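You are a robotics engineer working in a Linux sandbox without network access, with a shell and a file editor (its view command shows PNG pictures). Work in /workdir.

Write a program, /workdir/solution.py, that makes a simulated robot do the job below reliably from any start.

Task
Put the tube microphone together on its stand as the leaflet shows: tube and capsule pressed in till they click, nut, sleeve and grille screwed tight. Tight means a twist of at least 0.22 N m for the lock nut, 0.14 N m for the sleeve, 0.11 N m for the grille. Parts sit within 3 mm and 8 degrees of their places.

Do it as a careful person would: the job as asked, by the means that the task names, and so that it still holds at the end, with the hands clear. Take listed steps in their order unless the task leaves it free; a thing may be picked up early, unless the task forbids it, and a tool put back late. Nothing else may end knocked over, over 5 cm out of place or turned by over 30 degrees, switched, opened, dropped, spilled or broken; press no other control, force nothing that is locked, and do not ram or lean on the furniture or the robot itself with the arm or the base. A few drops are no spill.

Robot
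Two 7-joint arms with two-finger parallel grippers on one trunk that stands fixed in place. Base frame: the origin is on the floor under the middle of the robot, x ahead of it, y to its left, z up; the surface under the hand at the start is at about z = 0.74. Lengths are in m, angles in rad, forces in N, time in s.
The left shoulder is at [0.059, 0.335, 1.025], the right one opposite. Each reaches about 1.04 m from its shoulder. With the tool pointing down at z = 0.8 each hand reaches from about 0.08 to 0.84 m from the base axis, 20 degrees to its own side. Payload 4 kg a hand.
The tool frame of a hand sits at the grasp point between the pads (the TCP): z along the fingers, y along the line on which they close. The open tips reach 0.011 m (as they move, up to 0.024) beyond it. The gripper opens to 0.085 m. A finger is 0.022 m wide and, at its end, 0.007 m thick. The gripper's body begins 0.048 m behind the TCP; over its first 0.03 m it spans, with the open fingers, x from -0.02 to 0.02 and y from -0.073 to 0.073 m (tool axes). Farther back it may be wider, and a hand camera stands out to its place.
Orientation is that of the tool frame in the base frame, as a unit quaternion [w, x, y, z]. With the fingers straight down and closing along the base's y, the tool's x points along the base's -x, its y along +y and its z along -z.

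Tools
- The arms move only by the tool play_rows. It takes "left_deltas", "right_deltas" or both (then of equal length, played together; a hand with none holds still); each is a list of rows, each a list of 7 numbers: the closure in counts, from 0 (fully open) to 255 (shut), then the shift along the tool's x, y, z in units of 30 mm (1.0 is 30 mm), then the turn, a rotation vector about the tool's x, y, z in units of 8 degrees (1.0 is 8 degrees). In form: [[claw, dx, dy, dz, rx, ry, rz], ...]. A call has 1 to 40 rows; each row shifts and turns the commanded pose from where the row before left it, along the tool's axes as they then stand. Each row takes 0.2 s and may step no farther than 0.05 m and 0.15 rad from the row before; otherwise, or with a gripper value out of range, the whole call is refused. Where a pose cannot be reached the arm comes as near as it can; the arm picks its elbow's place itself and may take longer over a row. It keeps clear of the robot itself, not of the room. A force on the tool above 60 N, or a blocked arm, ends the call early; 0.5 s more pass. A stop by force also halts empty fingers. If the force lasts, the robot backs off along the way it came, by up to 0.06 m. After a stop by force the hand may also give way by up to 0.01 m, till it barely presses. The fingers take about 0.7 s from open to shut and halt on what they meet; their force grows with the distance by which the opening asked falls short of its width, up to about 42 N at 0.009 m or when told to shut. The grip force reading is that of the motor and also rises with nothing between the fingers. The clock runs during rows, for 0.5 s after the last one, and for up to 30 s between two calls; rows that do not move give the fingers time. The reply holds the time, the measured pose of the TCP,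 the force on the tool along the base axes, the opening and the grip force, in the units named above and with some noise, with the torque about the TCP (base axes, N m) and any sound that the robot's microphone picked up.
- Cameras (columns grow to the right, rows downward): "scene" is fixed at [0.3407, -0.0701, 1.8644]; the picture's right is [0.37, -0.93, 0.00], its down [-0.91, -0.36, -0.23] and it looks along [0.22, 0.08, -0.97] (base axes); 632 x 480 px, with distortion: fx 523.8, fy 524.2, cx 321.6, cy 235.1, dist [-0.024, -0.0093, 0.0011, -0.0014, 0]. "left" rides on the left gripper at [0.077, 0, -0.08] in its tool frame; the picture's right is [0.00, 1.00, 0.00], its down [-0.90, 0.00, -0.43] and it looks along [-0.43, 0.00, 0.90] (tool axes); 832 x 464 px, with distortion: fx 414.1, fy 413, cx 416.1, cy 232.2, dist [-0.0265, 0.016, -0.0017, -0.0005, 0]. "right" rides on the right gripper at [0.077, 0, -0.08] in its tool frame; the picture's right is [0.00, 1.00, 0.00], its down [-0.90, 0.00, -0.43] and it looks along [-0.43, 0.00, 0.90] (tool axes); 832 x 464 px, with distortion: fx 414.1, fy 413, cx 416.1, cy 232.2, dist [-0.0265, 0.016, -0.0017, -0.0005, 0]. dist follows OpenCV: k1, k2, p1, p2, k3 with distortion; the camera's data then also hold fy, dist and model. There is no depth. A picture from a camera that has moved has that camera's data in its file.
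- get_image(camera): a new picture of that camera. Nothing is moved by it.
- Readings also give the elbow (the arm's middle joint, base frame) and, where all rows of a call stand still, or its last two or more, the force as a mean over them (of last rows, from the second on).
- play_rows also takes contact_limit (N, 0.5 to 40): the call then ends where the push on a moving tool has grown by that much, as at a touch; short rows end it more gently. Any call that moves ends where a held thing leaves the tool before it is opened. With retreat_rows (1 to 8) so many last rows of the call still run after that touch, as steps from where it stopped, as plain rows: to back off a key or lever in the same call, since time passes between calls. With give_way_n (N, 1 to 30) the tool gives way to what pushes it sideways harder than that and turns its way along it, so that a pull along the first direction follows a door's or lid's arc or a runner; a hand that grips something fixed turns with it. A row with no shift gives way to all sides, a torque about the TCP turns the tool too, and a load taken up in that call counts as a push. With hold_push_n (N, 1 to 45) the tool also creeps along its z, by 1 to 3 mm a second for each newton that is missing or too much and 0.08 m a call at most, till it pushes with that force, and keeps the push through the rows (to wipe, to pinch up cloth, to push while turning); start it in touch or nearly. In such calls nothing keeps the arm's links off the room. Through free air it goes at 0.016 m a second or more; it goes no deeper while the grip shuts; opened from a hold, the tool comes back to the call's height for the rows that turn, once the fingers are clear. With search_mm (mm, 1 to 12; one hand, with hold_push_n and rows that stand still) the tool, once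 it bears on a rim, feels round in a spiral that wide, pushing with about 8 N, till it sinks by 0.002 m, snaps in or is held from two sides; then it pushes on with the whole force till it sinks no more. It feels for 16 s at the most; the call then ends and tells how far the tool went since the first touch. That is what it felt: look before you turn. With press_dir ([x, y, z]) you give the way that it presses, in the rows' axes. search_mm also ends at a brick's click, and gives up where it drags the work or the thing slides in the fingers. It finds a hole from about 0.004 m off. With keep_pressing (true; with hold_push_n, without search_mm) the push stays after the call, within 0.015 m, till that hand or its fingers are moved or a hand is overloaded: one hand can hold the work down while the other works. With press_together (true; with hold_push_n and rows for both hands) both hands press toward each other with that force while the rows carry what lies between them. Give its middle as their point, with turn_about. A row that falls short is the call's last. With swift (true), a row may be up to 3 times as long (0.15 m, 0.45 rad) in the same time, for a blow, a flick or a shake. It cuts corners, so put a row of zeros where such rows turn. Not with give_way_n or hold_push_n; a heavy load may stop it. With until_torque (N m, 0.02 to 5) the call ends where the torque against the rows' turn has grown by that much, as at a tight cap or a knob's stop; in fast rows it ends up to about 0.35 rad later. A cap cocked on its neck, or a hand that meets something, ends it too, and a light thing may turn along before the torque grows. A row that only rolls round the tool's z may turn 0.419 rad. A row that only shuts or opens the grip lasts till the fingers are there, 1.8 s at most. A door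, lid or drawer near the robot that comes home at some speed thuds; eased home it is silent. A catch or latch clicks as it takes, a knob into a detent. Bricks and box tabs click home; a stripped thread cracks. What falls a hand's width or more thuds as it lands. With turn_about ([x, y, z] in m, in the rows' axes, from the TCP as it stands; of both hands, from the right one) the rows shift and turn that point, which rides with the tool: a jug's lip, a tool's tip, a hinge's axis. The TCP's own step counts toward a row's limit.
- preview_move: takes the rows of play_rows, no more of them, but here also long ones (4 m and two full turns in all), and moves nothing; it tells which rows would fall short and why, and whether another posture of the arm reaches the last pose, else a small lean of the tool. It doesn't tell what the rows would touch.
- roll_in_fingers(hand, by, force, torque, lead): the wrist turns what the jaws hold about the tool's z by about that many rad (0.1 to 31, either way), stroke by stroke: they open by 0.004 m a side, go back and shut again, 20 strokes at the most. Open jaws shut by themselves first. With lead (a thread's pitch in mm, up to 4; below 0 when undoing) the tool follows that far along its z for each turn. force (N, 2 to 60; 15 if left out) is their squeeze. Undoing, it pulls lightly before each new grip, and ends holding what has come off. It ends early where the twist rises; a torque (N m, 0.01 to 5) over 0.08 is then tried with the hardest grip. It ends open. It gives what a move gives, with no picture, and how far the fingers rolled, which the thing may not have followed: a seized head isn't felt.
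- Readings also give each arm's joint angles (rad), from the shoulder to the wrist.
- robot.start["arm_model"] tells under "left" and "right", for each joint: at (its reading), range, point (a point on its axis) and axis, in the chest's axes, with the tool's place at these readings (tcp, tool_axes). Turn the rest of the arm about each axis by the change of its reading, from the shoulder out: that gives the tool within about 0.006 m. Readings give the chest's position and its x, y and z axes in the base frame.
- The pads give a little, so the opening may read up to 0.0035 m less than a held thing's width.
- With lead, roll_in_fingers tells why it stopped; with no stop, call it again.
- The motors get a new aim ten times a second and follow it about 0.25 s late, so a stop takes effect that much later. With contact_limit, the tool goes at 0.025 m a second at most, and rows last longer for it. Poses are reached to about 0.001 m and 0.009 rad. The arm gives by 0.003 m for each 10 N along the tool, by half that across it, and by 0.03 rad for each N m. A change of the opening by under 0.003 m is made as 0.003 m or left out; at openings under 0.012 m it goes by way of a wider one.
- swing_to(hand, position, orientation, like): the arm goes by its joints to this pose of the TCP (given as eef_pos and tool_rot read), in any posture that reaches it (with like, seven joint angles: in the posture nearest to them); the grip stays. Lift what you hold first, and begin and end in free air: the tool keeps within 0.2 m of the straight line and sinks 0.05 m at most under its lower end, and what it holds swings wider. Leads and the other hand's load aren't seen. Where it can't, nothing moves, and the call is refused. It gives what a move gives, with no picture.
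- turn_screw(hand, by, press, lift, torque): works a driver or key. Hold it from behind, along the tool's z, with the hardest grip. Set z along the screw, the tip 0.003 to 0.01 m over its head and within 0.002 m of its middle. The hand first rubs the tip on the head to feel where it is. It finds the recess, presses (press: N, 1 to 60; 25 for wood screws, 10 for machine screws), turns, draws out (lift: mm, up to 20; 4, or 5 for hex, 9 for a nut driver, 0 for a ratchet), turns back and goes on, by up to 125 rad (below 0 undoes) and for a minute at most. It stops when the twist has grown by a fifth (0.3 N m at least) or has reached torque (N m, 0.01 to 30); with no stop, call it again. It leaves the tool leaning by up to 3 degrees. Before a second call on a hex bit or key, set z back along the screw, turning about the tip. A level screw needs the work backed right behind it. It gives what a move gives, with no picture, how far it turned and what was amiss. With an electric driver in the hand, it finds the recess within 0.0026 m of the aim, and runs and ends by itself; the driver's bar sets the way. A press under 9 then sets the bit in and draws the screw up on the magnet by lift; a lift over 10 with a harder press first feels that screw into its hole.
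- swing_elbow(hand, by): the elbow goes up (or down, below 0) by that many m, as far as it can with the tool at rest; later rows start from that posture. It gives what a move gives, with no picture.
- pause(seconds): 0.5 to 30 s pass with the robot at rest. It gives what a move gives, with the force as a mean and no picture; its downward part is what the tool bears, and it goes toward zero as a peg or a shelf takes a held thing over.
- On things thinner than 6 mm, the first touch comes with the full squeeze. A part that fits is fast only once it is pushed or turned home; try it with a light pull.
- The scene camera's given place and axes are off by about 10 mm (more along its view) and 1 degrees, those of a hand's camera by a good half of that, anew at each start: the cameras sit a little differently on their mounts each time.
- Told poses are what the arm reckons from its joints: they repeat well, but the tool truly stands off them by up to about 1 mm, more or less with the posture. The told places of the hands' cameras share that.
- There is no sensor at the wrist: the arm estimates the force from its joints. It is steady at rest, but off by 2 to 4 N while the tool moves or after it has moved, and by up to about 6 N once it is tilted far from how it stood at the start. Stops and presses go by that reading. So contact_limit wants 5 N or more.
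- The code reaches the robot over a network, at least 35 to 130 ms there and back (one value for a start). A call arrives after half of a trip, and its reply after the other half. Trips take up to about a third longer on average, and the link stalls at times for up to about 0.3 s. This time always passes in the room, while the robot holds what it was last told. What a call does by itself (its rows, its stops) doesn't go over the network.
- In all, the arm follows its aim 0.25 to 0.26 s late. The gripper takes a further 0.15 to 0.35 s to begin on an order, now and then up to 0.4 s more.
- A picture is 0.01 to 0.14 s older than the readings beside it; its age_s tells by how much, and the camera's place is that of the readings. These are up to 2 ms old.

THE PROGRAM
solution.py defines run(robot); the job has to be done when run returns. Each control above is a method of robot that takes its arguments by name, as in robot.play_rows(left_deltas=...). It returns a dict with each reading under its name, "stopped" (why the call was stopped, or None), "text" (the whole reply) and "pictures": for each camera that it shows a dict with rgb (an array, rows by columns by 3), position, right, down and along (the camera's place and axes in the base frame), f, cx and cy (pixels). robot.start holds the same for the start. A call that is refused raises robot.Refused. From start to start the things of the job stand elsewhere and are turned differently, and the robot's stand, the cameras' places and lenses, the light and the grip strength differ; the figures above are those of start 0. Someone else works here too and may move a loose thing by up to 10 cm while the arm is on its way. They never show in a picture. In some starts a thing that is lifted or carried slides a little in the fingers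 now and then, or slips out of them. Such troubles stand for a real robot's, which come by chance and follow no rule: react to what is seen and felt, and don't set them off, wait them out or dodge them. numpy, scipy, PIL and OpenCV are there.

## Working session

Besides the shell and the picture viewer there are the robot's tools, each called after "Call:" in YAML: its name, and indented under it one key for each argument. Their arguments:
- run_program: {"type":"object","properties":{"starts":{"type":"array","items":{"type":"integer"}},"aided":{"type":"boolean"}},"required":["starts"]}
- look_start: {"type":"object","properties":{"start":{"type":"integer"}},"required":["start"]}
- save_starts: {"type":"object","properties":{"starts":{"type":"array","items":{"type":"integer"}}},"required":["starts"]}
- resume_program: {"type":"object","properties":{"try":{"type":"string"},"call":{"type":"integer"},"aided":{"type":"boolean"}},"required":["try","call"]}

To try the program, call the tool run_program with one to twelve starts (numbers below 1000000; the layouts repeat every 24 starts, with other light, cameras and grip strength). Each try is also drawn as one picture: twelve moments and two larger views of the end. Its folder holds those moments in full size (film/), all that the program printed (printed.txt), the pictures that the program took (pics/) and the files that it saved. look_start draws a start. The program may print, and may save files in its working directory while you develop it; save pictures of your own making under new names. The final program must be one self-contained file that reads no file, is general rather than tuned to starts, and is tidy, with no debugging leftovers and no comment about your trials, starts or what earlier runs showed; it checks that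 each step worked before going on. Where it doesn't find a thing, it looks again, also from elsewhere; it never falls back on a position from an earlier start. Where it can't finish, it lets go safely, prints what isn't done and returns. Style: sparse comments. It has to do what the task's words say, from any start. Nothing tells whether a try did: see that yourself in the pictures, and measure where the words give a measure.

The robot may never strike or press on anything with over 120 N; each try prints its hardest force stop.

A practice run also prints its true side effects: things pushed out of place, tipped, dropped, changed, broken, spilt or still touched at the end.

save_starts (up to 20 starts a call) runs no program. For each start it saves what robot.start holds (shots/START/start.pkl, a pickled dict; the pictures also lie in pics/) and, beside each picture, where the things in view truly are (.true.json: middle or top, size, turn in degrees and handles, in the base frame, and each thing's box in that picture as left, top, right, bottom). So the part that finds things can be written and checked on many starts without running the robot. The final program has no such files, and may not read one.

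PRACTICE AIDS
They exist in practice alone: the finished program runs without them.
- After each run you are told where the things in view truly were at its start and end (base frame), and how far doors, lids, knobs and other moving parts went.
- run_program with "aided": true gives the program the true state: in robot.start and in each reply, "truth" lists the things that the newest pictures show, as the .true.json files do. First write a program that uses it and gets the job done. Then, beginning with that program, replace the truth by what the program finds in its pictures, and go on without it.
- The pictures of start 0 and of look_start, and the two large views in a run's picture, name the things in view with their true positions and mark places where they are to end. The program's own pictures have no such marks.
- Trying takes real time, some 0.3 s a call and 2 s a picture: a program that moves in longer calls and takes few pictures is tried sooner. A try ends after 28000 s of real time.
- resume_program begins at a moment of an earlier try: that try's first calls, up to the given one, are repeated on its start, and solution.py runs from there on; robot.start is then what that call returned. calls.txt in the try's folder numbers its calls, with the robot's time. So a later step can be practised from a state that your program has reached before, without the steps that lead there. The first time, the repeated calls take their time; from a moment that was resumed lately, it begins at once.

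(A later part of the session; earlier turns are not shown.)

```bash
cd /workdir; wc -l src/*.py; ls runs | tail -12; cat src/50_plan.py
```

```text
   134 src/10_geom.py
   196 src/20_shapes.py
   263 src/30_vision.py
   214 src/35_find.py
   386 src/40_arm.py
   349 src/50_plan.py
   318 src/55_scout.py
   488 src/60_job.py
  2348 total
039_start412
039_start414
039_start415
039_start416
039_start417
039_start418
040_start414
040_start420
040_start421
040_start422
040_start423
040_start424


# ---------------------------------------------------------------- the bench and what the hands can do on it

class Part:
    """How a part is gripped and where it belongs on the base (mm).

    lows: how high over its foot the pads may begin; bite: how far the tips pass its axis;
    sinks: how far it goes into or over the part below; proud: how high it may still stand once it is in.
    """

    def __init__(self, radius, length, lows, bite, x, seat, sinks, proud):
        self.radius, self.length, self.lows, self.bite = radius * MM, length * MM, np.array(lows) * MM, bite * MM
        self.seat, self.sinks, self.proud = frame((x * MM, 0, seat * MM)), sinks * MM, proud * MM
        self.middle, self.squat = Z * self.length / 2, length <= 2 * radius
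        self.lying = frame(Z * self.radius) @ spin(Y, -90 * DEG) @ frame(-self.middle)
        self.flipped = frame(Z * self.length) @ spin(X, np.pi)

    def tool(self, lean, low, bite):
        """The tool's pose in the part's frame; at no lean it points down the part's axis."""
        height = low + bite * abs(np.cos(lean)) + 11 * MM * abs(np.sin(lean))
        return frame(Z * height) @ spin(Y, lean) @ frame(axes=DOWN) @ frame(Z * (bite - fingertip(2 * self.radius)))


PARTS = {
    "ring": Part(14, 10, [2.6], 8, 0, 26, 8, 4),
    "mount": Part(26.5, 25, [12.5], 8, 0, 36, 20, 3.5),
    "nut": Part(14, 18, [3], 9, POST, 48, 8, 10),
    "body": Part(23, 46, [24], 10, 0, 40, 21, 4),
    "tube": Part(10.5, 57, [22, 14, 28], 9, 0, 79.5, 7, 4),
    "sleeve": Part(23, 86, [38, 50, 22], 16, 0, 78, 57, 5.8),
    "capsule": Part(12, 29, [9.5], 9, 0, 158, 6, 3.7),
    "grille": Part(23, 58, [8, 17], 16, 0, 156, 31, 5.8),
    "filter": Part(6, 212, [80, 66], 12, SOCKET, 17, 22, 19),
}
KEYED = {"mount": (0,), "filter": (0, np.pi)}
BEARERS = {"body": "mount", "tube": "body", "sleeve": "body", "capsule": "sleeve", "grille": "sleeve"}
STAND_OFF, RISE, FILTER_FOOT = 0.08, 0.04, 4 * MM


class Bench:
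    """Where the things are: loose ones in the room's frame, fitted ones on the base."""

    def __init__(self):
        self.poses, self.fitted, self.missing = {}, {}, set(SHAPES)

    def note(self, name, pose):
        self.poses[name] = pose
        self.missing.discard(name)

    def shape(self, name, without=None):
        if name != "base":
            return SHAPES[name]
        rig = Shape().join(SHAPES["base"], np.eye(4))
        for part, seat in self.fitted.items():
            if part != without:
                rig.join(SHAPES[part], seat)
        return rig

    def pose(self, name):
        return self.poses["base"] @ self.fitted[name] if name in self.fitted else self.poses[name]

    def levelled(self, name):
        """A loose part's pose; a round one that lies is turned about its axis so that its x axis points up."""
        pose = self.poses[name]
        if stands(pose) or name in KEYED:
            return pose
        side = unit(np.cross(pose[:3, 2], Z))
        return frame(pose[:3, 3], np.array([np.cross(side, pose[:3, 2]), side, pose[:3, 2]]).T)

    def seat(self, name):
        aside = self.fitted[BEARERS[name]][:3, 3] * (1, 1, 0) if BEARERS.get(name) in self.fitted else 0
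        return self.poses["base"] @ shifted(PARTS[name].seat, aside)

    def disc(self):
        """The top of the base's disc: its middle and its radius."""
        return apply(self.poses["base"], (DISC * MM, 0, 16 * MM)), 0.1

    def on_base(self, name):
        middle, reach = self.disc()
        return norm((apply(self.poses[name], PARTS[name].middle) - middle)[:2]) < reach

    def names(self, without):
        return [name for name in [*self.poses, *self.fitted] if name not in without]

    def hulls(self, *without):
        return sum((SHAPES[name].hull.at(self.pose(name)) for name in self.names(without)), Solids())

    def screens(self, *without):
        without = {*without, *self.missing}
        without |= set(self.fitted) if "base" in without else set()
        return sum((SHAPES[name].solids.at(self.pose(name)) for name in self.names(without)), Solids())

    def free_spots(self, name, near):
        """A few roomy places on the table within easy reach."""
        points = table_points(0.03, TABLE)
        points = points[(np.abs(points[:, :2] - (0.5, 0.07)) < (0.15, 0.4)).all(1)]
        room = self.hulls(name).distance(points + 0.02 * Z) - PARTS[name].length / 2
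        worth, spots = np.minimum(room, 0.08) - 0.06 * norm(points - near), []
        for _ in range(3):
            spots.append(points[worth.argmax()])
            worth[norm(points - spots[-1]) < 0.1] = -1
        return spots


def stands(pose):
    return abs(pose[2, 2]) > 0.7


def backed(tools, by):
    return tools @ frame(-Z * by)


def raised(tools, by):
    return frame(Z * by) @ tools


def spins(angles):
    return np.array([spin(Z, angle) for angle in angles])


def clearance(paths, width, solids, floor=TABLE):
    """For each path of tool poses, the least gap of the gripper to the solids; negative if it meets the floor."""
    balls = gripper_balls(width)
    points = spread_over(paths, balls)
    gap, live = np.full(len(paths), -1.0), (points[..., 2] - balls[:, 3]).min((1, 2)) > floor
    if live.any():
        margins = np.where(np.arange(len(balls)) < 24, 0, 2 * MM)
        gap[live] = (solids.distance(points[live]) - balls[:, 3] - margins).min((1, 2))
    return gap


def crowding(gap):
    return np.where(gap > 0.5 * MM, 3 * np.maximum(1 - gap / (10 * MM), 0) ** 2, np.inf)


class Grasp:
    """A way to hold a part: the tool's pose in its frame, the width between the pads and how it is liked."""

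    def __init__(self, tool, width, cost, key):
        self.tool, self.width, self.cost, self.key = tool, width, cost, key


class Move:
    """A tool pose with the opening and the posture in which to go for it."""

    def __init__(self, cost, tool, opening, posture):
        self.cost, self.tool, self.opening, self.posture = cost, tool, opening, posture


class Plan:
    def __init__(self, cost=np.inf, hand=None, grasp=None, pick=None, place=None):
        self.cost, self.hand, self.grasp, self.pick, self.place = cost, hand, grasp, pick, place


def cheapest(options):
    return min(options, key=lambda option: option.cost, default=Plan())


def side_grasps(name, pose):
    """Grasps on the round wall of a part as it rests."""
    part, grasps = PARTS[name], []
    flipped = stands(pose) and pose[2, 2] < 0
    if flipped:
        leans = (45, 60)
    elif stands(pose):
        leans = (75, 85, 60) if name == "filter" else (0, 10, 20, 35, 50, 70)
    else:
        leans = (45, 60, 30, 90, 120, 135) if name in ("ring", "nut", "body") else (75, 90, 60, 45, 105, 120, 135)
    for lean, k, shallow in itertools.product({*leans, *(-a for a in leans)}, range(len(part.lows)), (0, 1)):
        sin, cos = abs(np.sin(lean * DEG)), abs(np.cos(lean * DEG))
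        bite = 5.5 * MM if shallow else part.bite
        if (flipped or not stands(pose)) and not (name == "filter" and shallow):
            bite = min(bite, (part.radius - 2 * MM - 11 * MM * cos) / sin)
        if bite > 3 * MM and not (shallow and bite < 5 * MM):
            tool = part.tool(lean * DEG, part.lows[k], bite)
            cost = 0.8 * abs(abs(lean) - leans[0]) * DEG + 0.4 * k + 0.8 * shallow
            if lean < -40:  # the camera would hang below the hand, and see little of the seat
                cost += 2 if name == "filter" else 0.7
            grasps.append(Grasp(part.flipped @ tool if flipped else tool, 2 * part.radius, cost, (lean, k)))
    return sorted(grasps, key=lambda grasp: grasp.cost)


def end_grasps(name, pose):
    """Grasps on both ends of a lying part, for one that lies too close beside something."""
    part = PARTS[name]
    if stands(pose) or part.length > OPEN - 0.015:
        return []
    across = frame(part.middle) @ spin(Y, 90 * DEG)
    return [Grasp(across @ frame((0, aside * MM, 0), DOWN) @ spin(Z, side * 90 * DEG) @ frame(Z * (bite - fingertip(part.length))),
                  part.length, 1.5 + abs(aside) / 8 + k, ("ends", side))
            for k, bite in enumerate((min(part.radius - 3 * MM, 9 * MM), 4 * MM))
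            for aside, side in itertools.product((0, 3.5, -3.5, 7, -7), (1, -1))]


def rated(hand, paths, cost, solids):
    """Adds the arm's cost to that of the paths; also gives the postures to start them in."""
    postures, live = np.zeros((len(paths), 7)), np.isfinite(cost)
    cost = cost.copy()
    if live.any():
        arm, postures[live] = hand.rate(paths[live], solids)
        cost[live] += arm
    return cost, postures


def rate_reaches(tools, local, name, width, others, gaps):
    """Rates tool poses as places to shut or open the fingers on a part, coming or going along the tool's z."""
    sweeps, own = (np.stack([backed(poses, by) for by in (0, 0.012, 0.03, 0.055, STAND_OFF)], 1) for poses in (tools, local))
    shut = crowding(clearance(np.stack([raised(tools, by) for by in (0, 0.025, 0.05)], 1), width, others) + 2 * MM)
    live = np.isfinite(shut)
    openings = np.minimum(width + np.array(gaps) * MM, OPEN)
    costs = np.full((len(gaps), len(tools)), np.inf)
    for k, opening in enumerate(openings if live.any() else ()):
        gap = np.minimum(clearance(sweeps[live], opening, others),
                         clearance(own[live], opening, SHAPES[name].hull, -np.inf) + 3 * MM)
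        costs[k, live] = crowding(gap) + 0.5 * (1 - gaps[k] / max(gaps)) ** 2
    return np.maximum(costs.min(0), shut), openings[costs.argmin(0)]


def rate_picks(hand, bench, name, grasp, turns):
    """A Move for each turn about the part's axis from which it may be picked up."""
    pose, others = bench.levelled(name), bench.hulls(name) + ROOM
    local = spins(turns) @ grasp.tool
    tools = pose @ local
    cost, openings = rate_reaches(tools, local, name, grasp.width, others, (24, 14, 8))
    cost += 0 if stands(pose) else 2.5 * np.abs(dot(tools[:, :3, 2], pose[:3, 1]))
    paths = np.stack([backed(tools, STAND_OFF), backed(tools, STAND_OFF / 2), tools, raised(tools, 0.05)], 1)
    cost, postures = rated(hand, paths, cost, others)
    return [Move(*row) for row in zip(cost, tools, openings, postures)]


def rate_places(hand, bench, name, grasp, targets, turns, rise):
    """A Move for each target and each turn about the part's axis with which it may be lowered there."""
    others = bench.hulls(name) + ROOM
    local = np.tile(spins(turns) @ grasp.tool, (len(targets), 1, 1))
    tools = np.repeat(targets, len(turns), 0) @ local
    cost, openings = rate_reaches(tools, local, name, grasp.width, others, (14, 8))
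    paths = np.stack([raised(tools, rise), raised(tools, rise / 2), tools, backed(tools, 0.05)], 1)
    live = np.isfinite(cost)
    cost[live] += crowding(clearance(paths[live, :2], grasp.width, others) + 4 * MM)
    cost, postures = rated(hand, paths, cost, others)
    return [Move(*row) for row in zip(cost, tools, openings, postures)]


ROUND = np.arange(24) * 15 * DEG


def plan_transfer(hands, bench, name, dislike):
    """The best way to bring a part from where it rests to its seat."""
    best, turns = Plan(), np.arange(144) * 2.5 * DEG if name == "filter" else ROUND
    for grasp, hand in itertools.product(side_grasps(name, bench.poses[name]), hands):
        cost = grasp.cost + dislike[hand.side, grasp.key]
        if cost + 0.7 > best.cost:
            continue
        picks = rate_picks(hand, bench, name, grasp, turns)
        if cost + cheapest(picks).cost >= best.cost:
            continue
        places = rate_places(hand, bench, name, grasp, [bench.seat(name)], turns, PARTS[name].sinks + RISE)
        if name in KEYED:
            pairs = [(pick, places[(k + round(angle / turns[1])) % len(turns)])
                     for k, pick in enumerate(picks) for angle in KEYED[name]]
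        else:
            pairs = [(cheapest(picks), cheapest(places))]
        best = cheapest([best] + [Plan(cost + a.cost + b.cost, hand, grasp, a, b) for a, b in pairs])
    return best


def rate_lays(hand, bench, name, grasp, near, lift=0.0):
    """The best Move that stands or lays a held part where it is easy to take again, or the filter in its holder."""
    part, moves, others = PARTS[name], [], bench.hulls(name) + ROOM
    if name == "filter" and "holder" in bench.poses:
        moves += rate_places(hand, bench, name, grasp, [raised(bench.poses["holder"], FILTER_FOOT)], KEYED[name], 0.05)
    for rest, usual, possible in ((np.eye(4), part.squat, part.radius > 0.013), (part.lying, not part.squat, name != "mount")):
        if possible:
            targets = np.array([frame(spot) @ turned @ rest for spot in bench.free_spots(name, near) for turned in spins(ROUND[::3])])
            tools = targets @ side_grasps(name, rest)[0].tool
            again = np.min([arm.rate(np.stack([backed(tools, STAND_OFF), tools], 1), others)[0] for arm in (hand, hand.other)], 0)
            for move, more in zip(rate_places(hand, bench, name, grasp, raised(targets, lift), (0, np.pi), 0.05), np.repeat(again, 2)):
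                move.cost += 0.5 * min(more, 6) + (not usual)
                moves.append(move)
    return cheapest(moves)


def plan_shift(hands, bench, name, dislike):
    """The best way to take a part out of an awkward place and put it down where it is easy to grip."""
    pose, best = bench.poses[name], Plan()
    turns = ROUND if stands(pose) else np.r_[-6:7, 18:31] * 7.5 * DEG
    grasps = [] if stands(pose) and name == "filter" else side_grasps(name, pose) + end_grasps(name, pose)
    plans = [Plan(0.3 * grasp.cost + dislike[hand.side, grasp.key], hand, grasp,
                  cheapest(rate_picks(hand, bench, name, grasp, turns))) for grasp in grasps for hand in hands]
    for plan in sorted(plans, key=lambda plan: plan.cost + plan.pick.cost):
        if plan.cost + plan.pick.cost + 0.5 >= best.cost:
            break
        plan.cost += plan.pick.cost + rate_lays(plan.hand, bench, name, plan.grasp, pose[:3, 3]).cost
        best = cheapest([best, plan])
    return best


def plan_push(hands, bench, name):
    """How to push on the top of a seated part with the shut fingers."""
    top, others, plans = raised(bench.seat(name), PARTS[name].length), bench.hulls(name) + ROOM, []
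    for lean, hand in itertools.product((0, 12, -12, 25, -25), hands):
        local = spins(ROUND) @ spin(Y, lean * DEG) @ backed(frame(axes=DOWN), fingertip(0))
        paths = np.stack([raised(top @ local, by) for by in (0.05, 0.025, 0)], 1)
        cost, postures = rated(hand, paths, crowding(clearance(paths, 0, others)), others)
        k = cost.argmin()
        plans.append(Plan(cost[k] + 0.04 * abs(lean), hand, None, Move(cost[k], paths[k, -1], 0, postures[k])))
    return cheapest(plans)


def plan_strokes(hands, bench, name, low, bite):
    """How to turn a part on its seat clockwise: the plan's pick is where a stroke begins, its place how far it goes."""
    part, others, step = PARTS[name], bench.hulls(name) + ROOM, 10 * DEG
    best = Plan()
    for lean, hand in itertools.product((0, 8, -8, 16, -16, 25, -25, 35, -35, 50, -50), hands):
        if 0.8 + 0.03 * abs(lean) > best.cost:
            break
        local = spins(-np.arange(36) * step) @ part.tool(lean * DEG, low, bite)
        tools = bench.seat(name) @ local
        crowd, _ = rate_reaches(tools, local, name, 2 * part.radius, others, (12,))
        q = hand.chain.inverse(np.stack([tools, raised(tools, 0.01), backed(tools, 0.05)], 1))
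        cost = hand.chain.strain(q).max(1) + crowd[:, None]
        q, backed_off, live = q[:, 0], q[:, 2], np.isfinite(cost)
        cost[live] += np.where(hand.arm_gap(hand.chain.forward(q[live])[1], others) > 0.03, 0, np.inf)
        smooth = np.nan_to_num(np.abs(np.roll(q, -1, 0) - q), nan=9).max(2) < 0.45
        worst = cost
        for count in range(1, 29 if lean == 0 else 15):
            worst = np.maximum(np.where(np.roll(smooth, 1 - count, 0), worst, np.inf), np.roll(cost, -count, 0))
            k, branch = np.unravel_index(worst.argmin(), worst.shape)
            total = worst[k, branch] + 3 / (count * step) + 0.03 * abs(lean)
            if total < best.cost:
                start = Move(total, tools[k], 2 * part.radius + 0.012, backed_off[k, branch])
                best = Plan(total, hand, Grasp(local[k], 2 * part.radius, 0, lean), start, count * step)
    return best


def rate_looks(hand, bench, point, distance, tilts, without):
    """Moves that point the hand's camera at a point."""
    tools = []
    for tilt, way in [(t * DEG, w) for t in tilts for w in (ROUND[::2] if t else [0])]:
        tipped = turn(np.array([np.cos(way), np.sin(way), 0]) * tilt)
        tools += [frame(point, tipped @ turn(Z * roll) @ DOWN) @ frame(-Z * distance) @ inv(CAMERA) for roll in ROUND[::2]]
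    tools, solids = np.array(tools), bench.hulls() + ROOM
    cost = crowding(clearance(tools[:, None], OPEN, solids, TABLE + 0.055) / 3 - 5 * MM)
    screens = bench.screens(*without)
    around = point + 0.015 * np.array([X, Y, -X, -Y, Z])
    cost += [2 * screens.hide(around, (tool @ CAMERA)[:3, 3]).mean() if np.isfinite(c) else 0 for tool, c in zip(tools, cost)]
    cost, postures = rated(hand, tools[:, None], cost, solids)
    return [Move(c, tool, OPEN, q) for c, tool, q in zip(cost, tools, postures) if np.isfinite(c)]
```

```bash
cd /workdir; cat src/60_job.py
```

```text
# ---------------------------------------------------------------- the job

class Thread:
    """Where a screwed part is gripped (mm), its turns, the push that keeps what is below from spinning, and its twist."""

    def __init__(self, low, bite, turns, push, twist):
        self.low, self.bite, self.turns, self.push, self.twist = low * MM, bite * MM, turns, push, twist


THREADS = {"nut": Thread(4, 8, 6, 5, 0.22), "sleeve": Thread(60, 10, 3, 18, 0.14), "grille": Thread(20, 10, 3, 17, 0.11)}
PLUGS = ("tube", "capsule")
ASIDES = (0, 0, 5, -5, 9, -9)
SIDE_VIEWS = {(0.09, 0.08, 0): 0, (0.06, 0.04, 0): 1, (0.09, 0.14, 0.04): 0.5}  # aside, back, down: cost
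SQUEEZE, HOME = 12 * MM, 2.5 * MM
STIFFNESS = 1400  # N for each m by which the commanded pose lies beyond a firm stop
FAST, SLOW = 0.4, 0.05  # rad a row
STEPS = {"ring": "rubber ring on the spigot", "mount": "shock mount on the post", "nut": "lock nut screwed tight",
         "body": "body in the cup", "tube": "tube pressed in", "sleeve": "sleeve screwed tight",
         "capsule": "capsule pressed in", "grille": "grille screwed tight", "filter": "pop filter in its socket"}


def orbit(local, angle):
    """The step that turns the tool about the z axis of the frame in which its pose is given."""
    change = inv(local) @ spin(Z, angle) @ local
    return np.r_[change[:3, 3], turn_of(change[:3, :3])]


class Job(Scout):
    def __init__(self, robot):
        super().__init__(robot)
        self.done, self.last_place = [], np.array([0.6, 0, TABLE])
        self.dislike, self.choice, self.wound, self.reseated = collections.Counter(), None, 0, set()

    def assemble(self):
        self.persist("survey", self.explore)
        for name in PARTS:
            self.dislike.clear()
            self.persist(name, lambda: self.work_on(name))
            self.done.append(name)

    def persist(self, title, step):
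        """Takes a step until it tells that it is done, and gets the hands free after each trouble."""
        for _ in range(12):
            try:
                if step():
                    return
            except Trouble as trouble:
                print(f"{title}: {trouble}; trying again")
                self.dislike[self.choice] += 1.5 * isinstance(trouble, Unreachable)
                self.recover()
        raise Trouble(f"no success with the {title}")

    def work_on(self, name):
        """Takes the next step with a part; tells whether that finished it."""
        bench, holding = self.bench, [hand for hand in self.hands if hand.cargo]
        for lost in ("base", name):
            if lost in bench.missing:
                self.find(lost, bench.poses[lost][:3, 3] if lost in bench.poses else self.last_place)
        if name in bench.fitted:
            home = self.inspect(self.nearest_hand(bench.seat(name)[:3, 3]), name)
        elif holding:
            home = self.place(holding[0])
        else:
            plan = self.approach(name)
            self.pick(name, plan)
            if not plan.place:
                self.put_down(plan.hand)
                return False
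            home = self.place(plan.hand)
        if name in THREADS:
            self.screw(name)
        elif not home or name in PLUGS and not self.clicked():
            self.push_home(name)
        return True

    def recover(self):
        """Gets the hands free, with whatever they still hold put down."""
        for hand in self.hands:
            if hand.cargo and hand.holds(hand.grasp.width):
                hand.slide(raised(hand.pose, 0.03 + PARTS[hand.cargo].sinks * self.over_seat(hand)), contact_limit=15)
                with contextlib.suppress(Trouble):
                    self.put_down(hand)
                    continue
            if hand.cargo and not hand.holds(hand.grasp.width):
                self.lose(hand)
            if not hand.cargo and hand.side not in self.parked:
                hand.grip(max(hand.asked, hand.width + 0.012 * hand.holds(hand.width)))
                hand.slide(backed(hand.pose, 0.05), contact_limit=15)

    def over_seat(self, hand):
        place = apply(inv(self.bench.seat(hand.cargo)) @ hand.pose, hand.held[:3, 3])
        return norm(place[:2]) < 0.012 and place[2] < PARTS[hand.cargo].sinks + 0.015

    def lose(self, hand):
        """The part has left the fingers: it may be on its seat, or anywhere."""
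        if self.over_seat(hand):
            self.bench.fitted[hand.cargo] = inv(self.bench.poses["base"]) @ self.bench.seat(hand.cargo)
        else:
            self.bench.missing.add(hand.cargo)
        self.last_place = hand.pose[:3, 3]
        hand.let_go(hand.grasp.width + 0.008)

    # ------------------------------------------------------------ picking up

    def choose(self, name, earlier):
        dislike = self.dislike.copy()
        if earlier:
            dislike[self.choice] -= 0.5
        unsure = name in PLUGS and stands(self.bench.poses[name])  # its ends can be told apart only where it lies
        plan = Plan() if unsure else plan_transfer(self.hands, self.bench, name, dislike)
        if plan.cost > 3.5:
            shift = plan_shift(self.hands, self.bench, name, dislike)
            plan = shift if shift.cost + 1.5 < plan.cost else plan
        if not np.isfinite(plan.cost):
            self.bench.missing.add(name)
            raise Trouble("no way to grip it")
        self.choice = plan.hand.side, plan.grasp.key
        return plan

    def confirm(self, name, view, reach, anywhere=False):
        if not self.spot(name, view, reach, anywhere):
            self.bench.missing.add(name)
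            raise Trouble("it is not where it was")

    def middle_of(self, name):
        return apply(self.bench.poses[name], PARTS[name].middle)

    def orient_tube(self):
        """Looks squarely at the side of the tube, where its two ends can be told apart."""
        middle, poses = self.middle_of("tube"), self.bench.poses
        views = self.views_of(self.nearest_hand(middle), middle, 0.17, (0, 15), ("tube",), across=poses["tube"][:3, 2])
        if views:
            self.confirm("tube", views[-1], 8 * MM, anywhere=True)
            poses["tube"] = tube_way_round(poses["tube"], views)
        return middle if norm(self.middle_of("tube") - middle) > 0.025 else self.middle_of("tube")

    def approach(self, name):
        """Plans how to take a part, and plans again from a close look until the plan stands."""
        plan, oriented_at = None, np.zeros(3)
        for looks in range(5):
            if name == "tube" and norm(self.middle_of(name) - oriented_at) > 0.011:
                plan, oriented_at = None, self.orient_tube()
                continue
            earlier, plan = plan, self.choose(name, plan)
            hand, stand_off = plan.hand, backed(plan.pick.tool, STAND_OFF)
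            hand.grip(plan.pick.opening)
            off, askew = apart(hand.pose, stand_off)
            if not earlier or off > 0.02 or askew > 0.2:
                self.go(hand, stand_off, plan.pick.posture)
            if earlier and (off < 0.05 and askew < 0.7 or looks > 2):
                return plan
            view = hand.picture()
            self.confirm(name, view, 8 * MM, anywhere=True)
            for other, pose in list(self.bench.poses.items()):
                if other not in (name, "base") and SHAPES[other].hull.at(pose).distance(self.middle_of(name)) < 0.07:
                    self.spot(other, view, 3 * MM)
        raise Trouble("it does not stay in one place")

    def pick(self, name, plan):
        hand, bench, grasp, width = plan.hand, self.bench, plan.grasp, plan.grasp.width
        local = inv(bench.levelled(name)) @ plan.pick.tool
        hand.move(backed(plan.pick.tool, STAND_OFF / 2))
        self.confirm(name, hand.picture(), 3 * MM)
        tool = bench.levelled(name) @ local
        self.dislike[self.choice] += 1.5
        if hand.slide(tool, step=0.01, contact_limit=8):
            raise Trouble("the hand touched something on its way")
        hand.move(tool, within=0.8 * MM)
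        hand.grip(width - (4 * MM if name == "ring" or grasp.key[0] == "ends" else SQUEEZE))
        for _ in range(3 * (name == "ring")):  # the fingers bounce on the rubber
            if not hand.play([np.zeros(6)] * 5)["stopped"]:
                break
        if not hand.holds(width):
            hand.grip(plan.pick.opening)
            raise Trouble("the fingers did not shut on it")
        self.dislike[self.choice] -= 1.5 if plan.place else 1
        if name in KEYED:
            grasp.tool = local
        hand.take(name, grasp, tool @ inv(grasp.tool))
        del bench.poses[name]
        if hand.slide(raised(hand.pose, 0.05), step=0.008, contact_limit=30):
            raise Trouble(f"it could not be lifted: {hand.reading['stopped']}")
        if not stands(hand.pose @ hand.held):
            self.glance(hand)

    def put_down(self, hand):
        name = hand.cargo
        for lift in (0, 0.008, 0.02):  # the fingertips may reach the table before the part does
            move = rate_lays(hand, self.bench, name, hand.grasp, hand.pose[:3, 3], lift)
            if np.isfinite(move.cost):
                break
        else:
            raise Trouble("no place to put it down")
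        self.go(hand, raised(move.tool, 0.05), move.posture)
        self.glance(hand)
        rest = move.tool @ inv(hand.grasp.tool)
        drop = apply(hand.pose @ hand.held, PARTS[name].middle)[2] - apply(rest, PARTS[name].middle)[2]
        self.lower(hand, raised(hand.pose, 0.003 - drop))
        self.bench.poses[name] = raised(rest, -lift)
        hand.let_go(move.opening)
        hand.move(backed(hand.pose, 0.05), within=5 * MM)

    # ------------------------------------------------------------ setting a part on its seat

    def place(self, hand):
        """Sets the held part on its seat and lets go; tells whether it is right down."""
        name, part = hand.cargo, PARTS[hand.cargo]
        for attempt in range(len(ASIDES) if name in KEYED else 3):
            move = cheapest(rate_places(hand, self.bench, name, hand.grasp, [self.bench.seat(name)],
                                        KEYED.get(name, ROUND), part.sinks + RISE))
            if not np.isfinite(move.cost):
                raise Trouble("the hand cannot bring it to its seat")
            tool = self.line_up(hand, move, attempt > 0)
            if tool is None:
                hand.move(raised(hand.pose, 0.04), within=5 * MM)
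                self.find("base", self.bench.poses["base"][:3, 3])
            elif self.feel_in(hand, tool, attempt) and (name != "filter" or self.sink_filter(hand, tool)):
                break
            else:
                hand.move(raised(tool, part.sinks + RISE), within=5 * MM)
        else:
            self.dislike[self.choice] += 1
            raise Trouble("it does not go onto its seat")
        if name in PLUGS and not self.clicked():
            self.press(hand, tool, 25)
        if not hand.holds(hand.grasp.width):
            raise Trouble("it has left the fingers")
        self.bench.fitted[name] = inv(self.bench.poses["base"]) @ self.bench.seat(name)
        hand.let_go(move.opening)
        hand.move(backed(hand.pose, 0.05), within=5 * MM)
        self.wound = 0
        return self.inspect(hand, name, hand.picture(), part.proud if name in THREADS else HOME)

    def line_up(self, hand, move, doubt):
        """Brings the held part just over its seat; gives the tool's pose with it seated, or None if the base is gone."""
        name, part, views = hand.cargo, PARTS[hand.cargo], []
        aside = self.side_view(hand, raised(move.tool, part.sinks + RISE))
        if np.isfinite(aside.cost):
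            self.go(hand, aside.tool, aside.posture)
            views.append(self.glance(hand))
            if not self.sight_base(views, name):
                return None
        hover = raised(self.seating(hand, move.tool), part.sinks + RISE)
        self.go(hand, hover, move.posture)
        for height in (part.sinks + 0.012, part.sinks + 0.003):
            views.append(self.glance(hand, doubt))
            if not self.sight_base(views, name):
                return None
            tool = self.seating(hand, move.tool)
            hand.move(raised(tool, height), step=0.012, within=0.8 * MM)
        return tool

    def side_view(self, hand, hover):
        """A Move beside the pose over the seat, from where the camera sees the base past the held part."""
        tools = np.array([raised(hover, -down) @ frame((0, side * y, -back)) for y, back, down in SIDE_VIEWS for side in (1, -1)])
        paths, obstacles = np.stack([tools, (tools + hover) / 2, np.broadcast_to(hover, tools.shape)], 1), self.obstacles(hand)
        cost, postures = hand.rate(paths, obstacles)
        cost += np.where(hand.gap(np.nan_to_num(postures), obstacles) > 0.02, np.repeat([*SIDE_VIEWS.values()], 2), np.inf)
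        foot = np.r_[self.bench.seat(hand.cargo)[:2, 3], TABLE + 0.04]
        sights = np.array([apply(inv(tool @ CAMERA), foot) for tool in tools])
        cost += 1.5 * (np.abs(sights[:, :2]) > sights[:, 2:] * (0.9, 0.5)).any(1)
        return cheapest(Move(c, tool, hand.width, q) for c, tool, q in zip(cost, tools, postures))

    def seating(self, hand, near):
        """The tool pose, near a given one, at which the held part is on its seat."""
        seat = self.bench.seat(hand.cargo)
        angle = heading((inv(seat) @ near @ hand.held)[:3, 0])
        angle = min(KEYED.get(hand.cargo, [angle]), key=lambda option: abs(wrapped(option - angle)))
        tool = seat @ spin(Z, angle) @ inv(hand.held)
        if apart(tool, near)[1] > 12 * DEG:
            hand.grasp.tool = inv(hand.held)
            if not np.isfinite(rate_places(hand, self.bench, hand.cargo, hand.grasp, [seat], [angle], RISE)[0].cost):
                raise Trouble("it has turned too far in the fingers")
        return tool

    def lower(self, hand, tool, limit=6):
        """Down until the held part bears on something; gives how far above the pose the tool then is."""
        hand.slide(raised(tool, -0.006), step=0.0015, contact_limit=limit)
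        return hand.pose[2, 3] - tool[2, 3]

    def feel_in(self, hand, tool, attempt):
        """Lowers the held part and feels for its seat; tells whether it went in."""
        name, part = hand.cargo, PARTS[hand.cargo]
        hand.sounds = hand.other.sounds = ""

        def proud(slack=0):
            return hand.pose[2, 3] - tool[2, 3] > part.proud + slack and hand.holds(hand.grasp.width)

        if name == "filter" and ASIDES[attempt]:  # its foot is hardest to place by sight along the fingers
            tool = shifted(tool, unit(tool[:3, 2] * (1, 1, 0)) * ASIDES[attempt] * MM)
            hand.move(raised(tool, part.sinks + 0.003), within=0.8 * MM)
        self.lower(hand, tool)
        if proud():
            self.glance(hand, name == "mount")
            tool = raised(tool, self.seating(hand, tool)[2, 3] - tool[2, 3])
        if proud() and name == "mount":  # a harder push on its eye would only tip it in the fingers
            return False
        if proud():
            self.lower(hand, tool, 9)
        if not proud():
            return True
        felt = hand.play([np.zeros(6)] * 3, hold_push_n=9, press_dir=(-hand.pose[2, :3]).tolist(), search_mm=4)["stopped"]
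        return not proud(1.5 * MM * ("two sides" in (felt or "")))

    def sink_filter(self, hand, tool):
        """Stands the filter upright and pushes it into its socket; tells whether it went, and else draws it out."""
        foot, height = hand.pose @ hand.held, hand.pose[2, 3]
        lean = np.cross(hand.pose[:3, 3] - tool[:3, 3], Z) / (height - foot[2, 3])  # from going aside to find the socket
        if norm(lean) > 0.5 * DEG:
            hand.slide(frame(foot[:3, 3], turn(0.85 * lean)) @ frame(-foot[:3, 3]) @ hand.pose, step=0.001, contact_limit=12)
        self.press(hand, tool, 20)
        if hand.pose[2, 3] < max(tool[2, 3] + 6.5 * MM, height - 6 * MM):
            return True
        hand.slide(raised(hand.pose, 0.02), step=0.004, contact_limit=30)
        return False

    def inspect(self, hand, name, view=None, home=HOME):
        """Makes sure by sight that a part is on its seat, and tells whether it is right down; looks again if in doubt."""
        bench = self.bench
        if view and name != "filter":  # too tall for one close view
            sighting = self.sight_seated(name, [view], False)
            if sighting.score > 0.2 and self.accept(name, sighting, home):
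                return True
        views = self.views_of(hand, apply(bench.seat(name), PARTS[name].middle), 0.2, (45, 45), (name,))
        if not views or not self.sight_base(views[:1], name):
            bench.missing.add("base")
            raise Trouble("the base is not where it was")
        for view in views:
            self.register(view, name)
        square, askew = (self.sight_seated(name, views, askew) for askew in (False, True))
        sighting = best_of([square, askew.doubted(0.75)])
        if self.accept(name, sighting, home):
            return True
        if name != "filter" and self.accept(name, sighting, PARTS[name].proud):
            return False
        if name == "ring" and sighting.credible and apart(sighting.pose, bench.seat(name))[0] < 8 * MM:  # cocked on the spigot
            bench.fitted[name] = inv(bench.poses["base"]) @ sighting.pose
            return False
        del bench.fitted[name]
        self.last_place = bench.seat(name)[:3, 3]
        if sighting.credible:
            bench.poses[name] = sighting.pose
        else:
            bench.missing.add(name)
        raise Trouble("it is not on its seat")

    def accept(self, name, sighting, proud):
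        """If a sighting shows a part on its seat, notes how it sits there."""
        seat = self.bench.seat(name)
        off = inv(seat) @ sighting.pose
        aside = norm(apply(off, PARTS[name].middle * (name == "filter"))[:2])
        askew = norm(turn_of(off[:3, :3])[:3 if name in KEYED else 2])
        if not sighting.credible or aside > 3 * MM or off[2, 3] > proud or askew > 5 * DEG:
            return False
        play = frame(off[:3, 3] * ((1, 1, 0) if name in ("mount", "body") else (0, 0, name in THREADS)))
        self.bench.fitted[name] = inv(self.bench.poses["base"]) @ seat @ play @ spin(Z, heading(off[:3, 0]) * (name == "mount"))
        return True

    # ------------------------------------------------------------ pressing and screwing

    def clicked(self):
        return any(sound in self.hands[0].sounds for sound in ("snap", "click"))

    def press(self, hand, tool, *forces):
        """Pushes straight down to a pose's height with each of the forces in turn until it clicks, and eases off."""
        at_rest, sway = hand.read("wrist_force")[2], 1.5 * MM * (hand.cargo == "filter")  # so that its foot cannot jam
        for force in forces:
            more = max(force - hand.read("wrist_force")[2] + at_rest, 2)
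            hand.sink(max(hand.pose[2, 3] - tool[2, 3], 0) + more / STIFFNESS, min(more + 6, 40), sway)
            if self.clicked():
                break
        hand.slide(hand.pose, step=0.006)

    def push_home(self, name):
        """Pushes on a seated part with the shut fingers; if that doesn't bring it down, it is to be taken off again."""
        bench, plan = self.bench, plan_push(self.hands, self.bench, name)
        if not np.isfinite(plan.cost):
            raise Trouble("no hand can push on it")
        hand, local = plan.hand, inv(bench.seat(name)) @ plan.pick.tool
        proud = bench.pose(name)[2, 3] - bench.seat(name)[2, 3]
        self.go(hand, raised(plan.pick.tool, 0.05), plan.pick.posture)
        self.sight_base([hand.picture()], name)
        hand.grip(0)
        tool = bench.seat(name) @ local
        hand.move(raised(tool, proud + 0.008), within=0.8 * MM)
        self.lower(hand, tool)
        if name not in PLUGS:
            self.press(hand, tool, 25)
        elif not self.clicked():
            self.press(hand, tool, 30, 44, 54)
        hand.move(raised(tool, 0.05), within=5 * MM)
        hand.grip(0.05)
        silent = name in PLUGS and not self.clicked()
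        if not self.inspect(hand, name, hand.picture()) or silent and name not in self.reseated:
            self.reseated.add(name)
            bench.poses[name] = bench.pose(name)
            del bench.fitted[name]
            raise Trouble("it does not go home")
        if silent:
            print(f"the {name} is pressed fully home, but no click was heard")

    def screw(self, name):
        """Runs a part down its thread and tightens it."""
        thread = THREADS[name]
        plan = plan_strokes(self.hands, self.bench, name, thread.low, thread.bite)
        if not np.isfinite(plan.cost):
            raise Trouble("no hand can turn it")
        hand = plan.hand
        hand.grip(plan.pick.opening)
        self.go(hand, backed(plan.pick.tool, 0.05), plan.pick.posture)
        if not self.sight_base([hand.picture()], None):
            self.bench.missing.add("base")
            raise Trouble("the base is not where it was")
        start = self.bench.seat(name) @ plan.grasp.tool
        if hand.slide(start, step=0.01, contact_limit=8):
            raise Trouble("the hand touched something on its way")
        while (left := thread.turns * 2 * np.pi - 0.6 - self.wound) > 0.3:
            self.wound += max(self.stroke(plan, start, left, FAST, thread.push, 0.6)[0], 0.3)
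        tight = self.tighten(plan, start, thread)
        hand.move(backed(start, 0.05), within=5 * MM)
        if not self.inspect(hand, name, hand.picture()):
            self.wound = 0
            raise Trouble("it has not gone down its thread")
        if not tight:
            raise Trouble("it does not get tight")

    def tighten(self, plan, start, thread):
        """Turns slowly until more than the twist asked for has stopped the hand twice running, then a little more."""
        stalled = False
        for attempt in range(15):
            push, before = thread.push + 2.5 * (attempt // 5), stalled
            stalled = self.stroke(plan, start, 0.5 if before else 1.35, SLOW, push, max(thread.twist + 0.04, 0.17))[1]
            if stalled and before:
                self.stroke(plan, start, 0.3, SLOW, push, 0.7)
                return True
        return False

    def stroke(self, plan, start, most, speed, push, twist):
        """Grips, turns while pushing down, lets go and turns back. Gives the angle, and whether the twist ended it."""
        hand, local, width = plan.hand, plan.grasp.tool, plan.grasp.width
        fastest, still = 0.14 if plan.grasp.key else FAST, [np.zeros(6)]
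        speed = min(speed, fastest)
        angle = min(most, plan.place, 31 / (1 / speed + 1 / fastest))

        def arc(by, step):
            rows = int(abs(by) / step) + 1
            return [orbit(local, by / rows)] * rows

        hand.move(start, within=0.8 * MM)
        forth, back = still * 6 + arc(-angle, speed), still + arc(angle, fastest)
        stopped = hand.play(forth + back, [width - SQUEEZE] * len(forth) + [plan.pick.opening] * len(back),
                            hold_push_n=push, press_dir=(-start[2, :3]).tolist(), until_torque=twist)["stopped"]
        if hand.pose[2, 3] < start[2, 3] - 0.012:
            hand.grip(plan.pick.opening)
            raise Trouble("the fingers do not meet it on its thread")
        if not stopped:
            return angle, False
        gripping = hand.holds(width)
        turned = (0.5 - heading((local @ inv(start) @ hand.pose @ inv(local))[:3, 0])) % (2 * np.pi) - 0.5
        hand.grip(plan.pick.opening)
        if turned > 0.2:
            hand.play(arc(turned, fastest))
        return turned if gripping else angle, gripping and "torque" in stopped

    def finish(self):
        """Leaves the hands empty and clear."""
        self.recover()
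        for hand in self.hands:
            if hand.cargo:
                hand.slide(raised(hand.pose, TABLE - hand.pose[2, 3]), step=0.01, contact_limit=6)
                hand.let_go(hand.grasp.width + 0.012)
                hand.slide(backed(hand.pose, 0.05), contact_limit=10)
            with contextlib.suppress(Trouble):
                self.park(hand)


def run(robot):
    job = Job(robot)
    try:
        job.assemble()
    except (Trouble, ArithmeticError, LookupError, ValueError) as trouble:
        print(f"Stopped: {trouble}")
    with contextlib.suppress(Trouble):
        job.finish()
    left = [step for name, step in STEPS.items() if name not in job.done]
    print("Not done: " + "; ".join(left) if left else "The microphone is assembled.")
```

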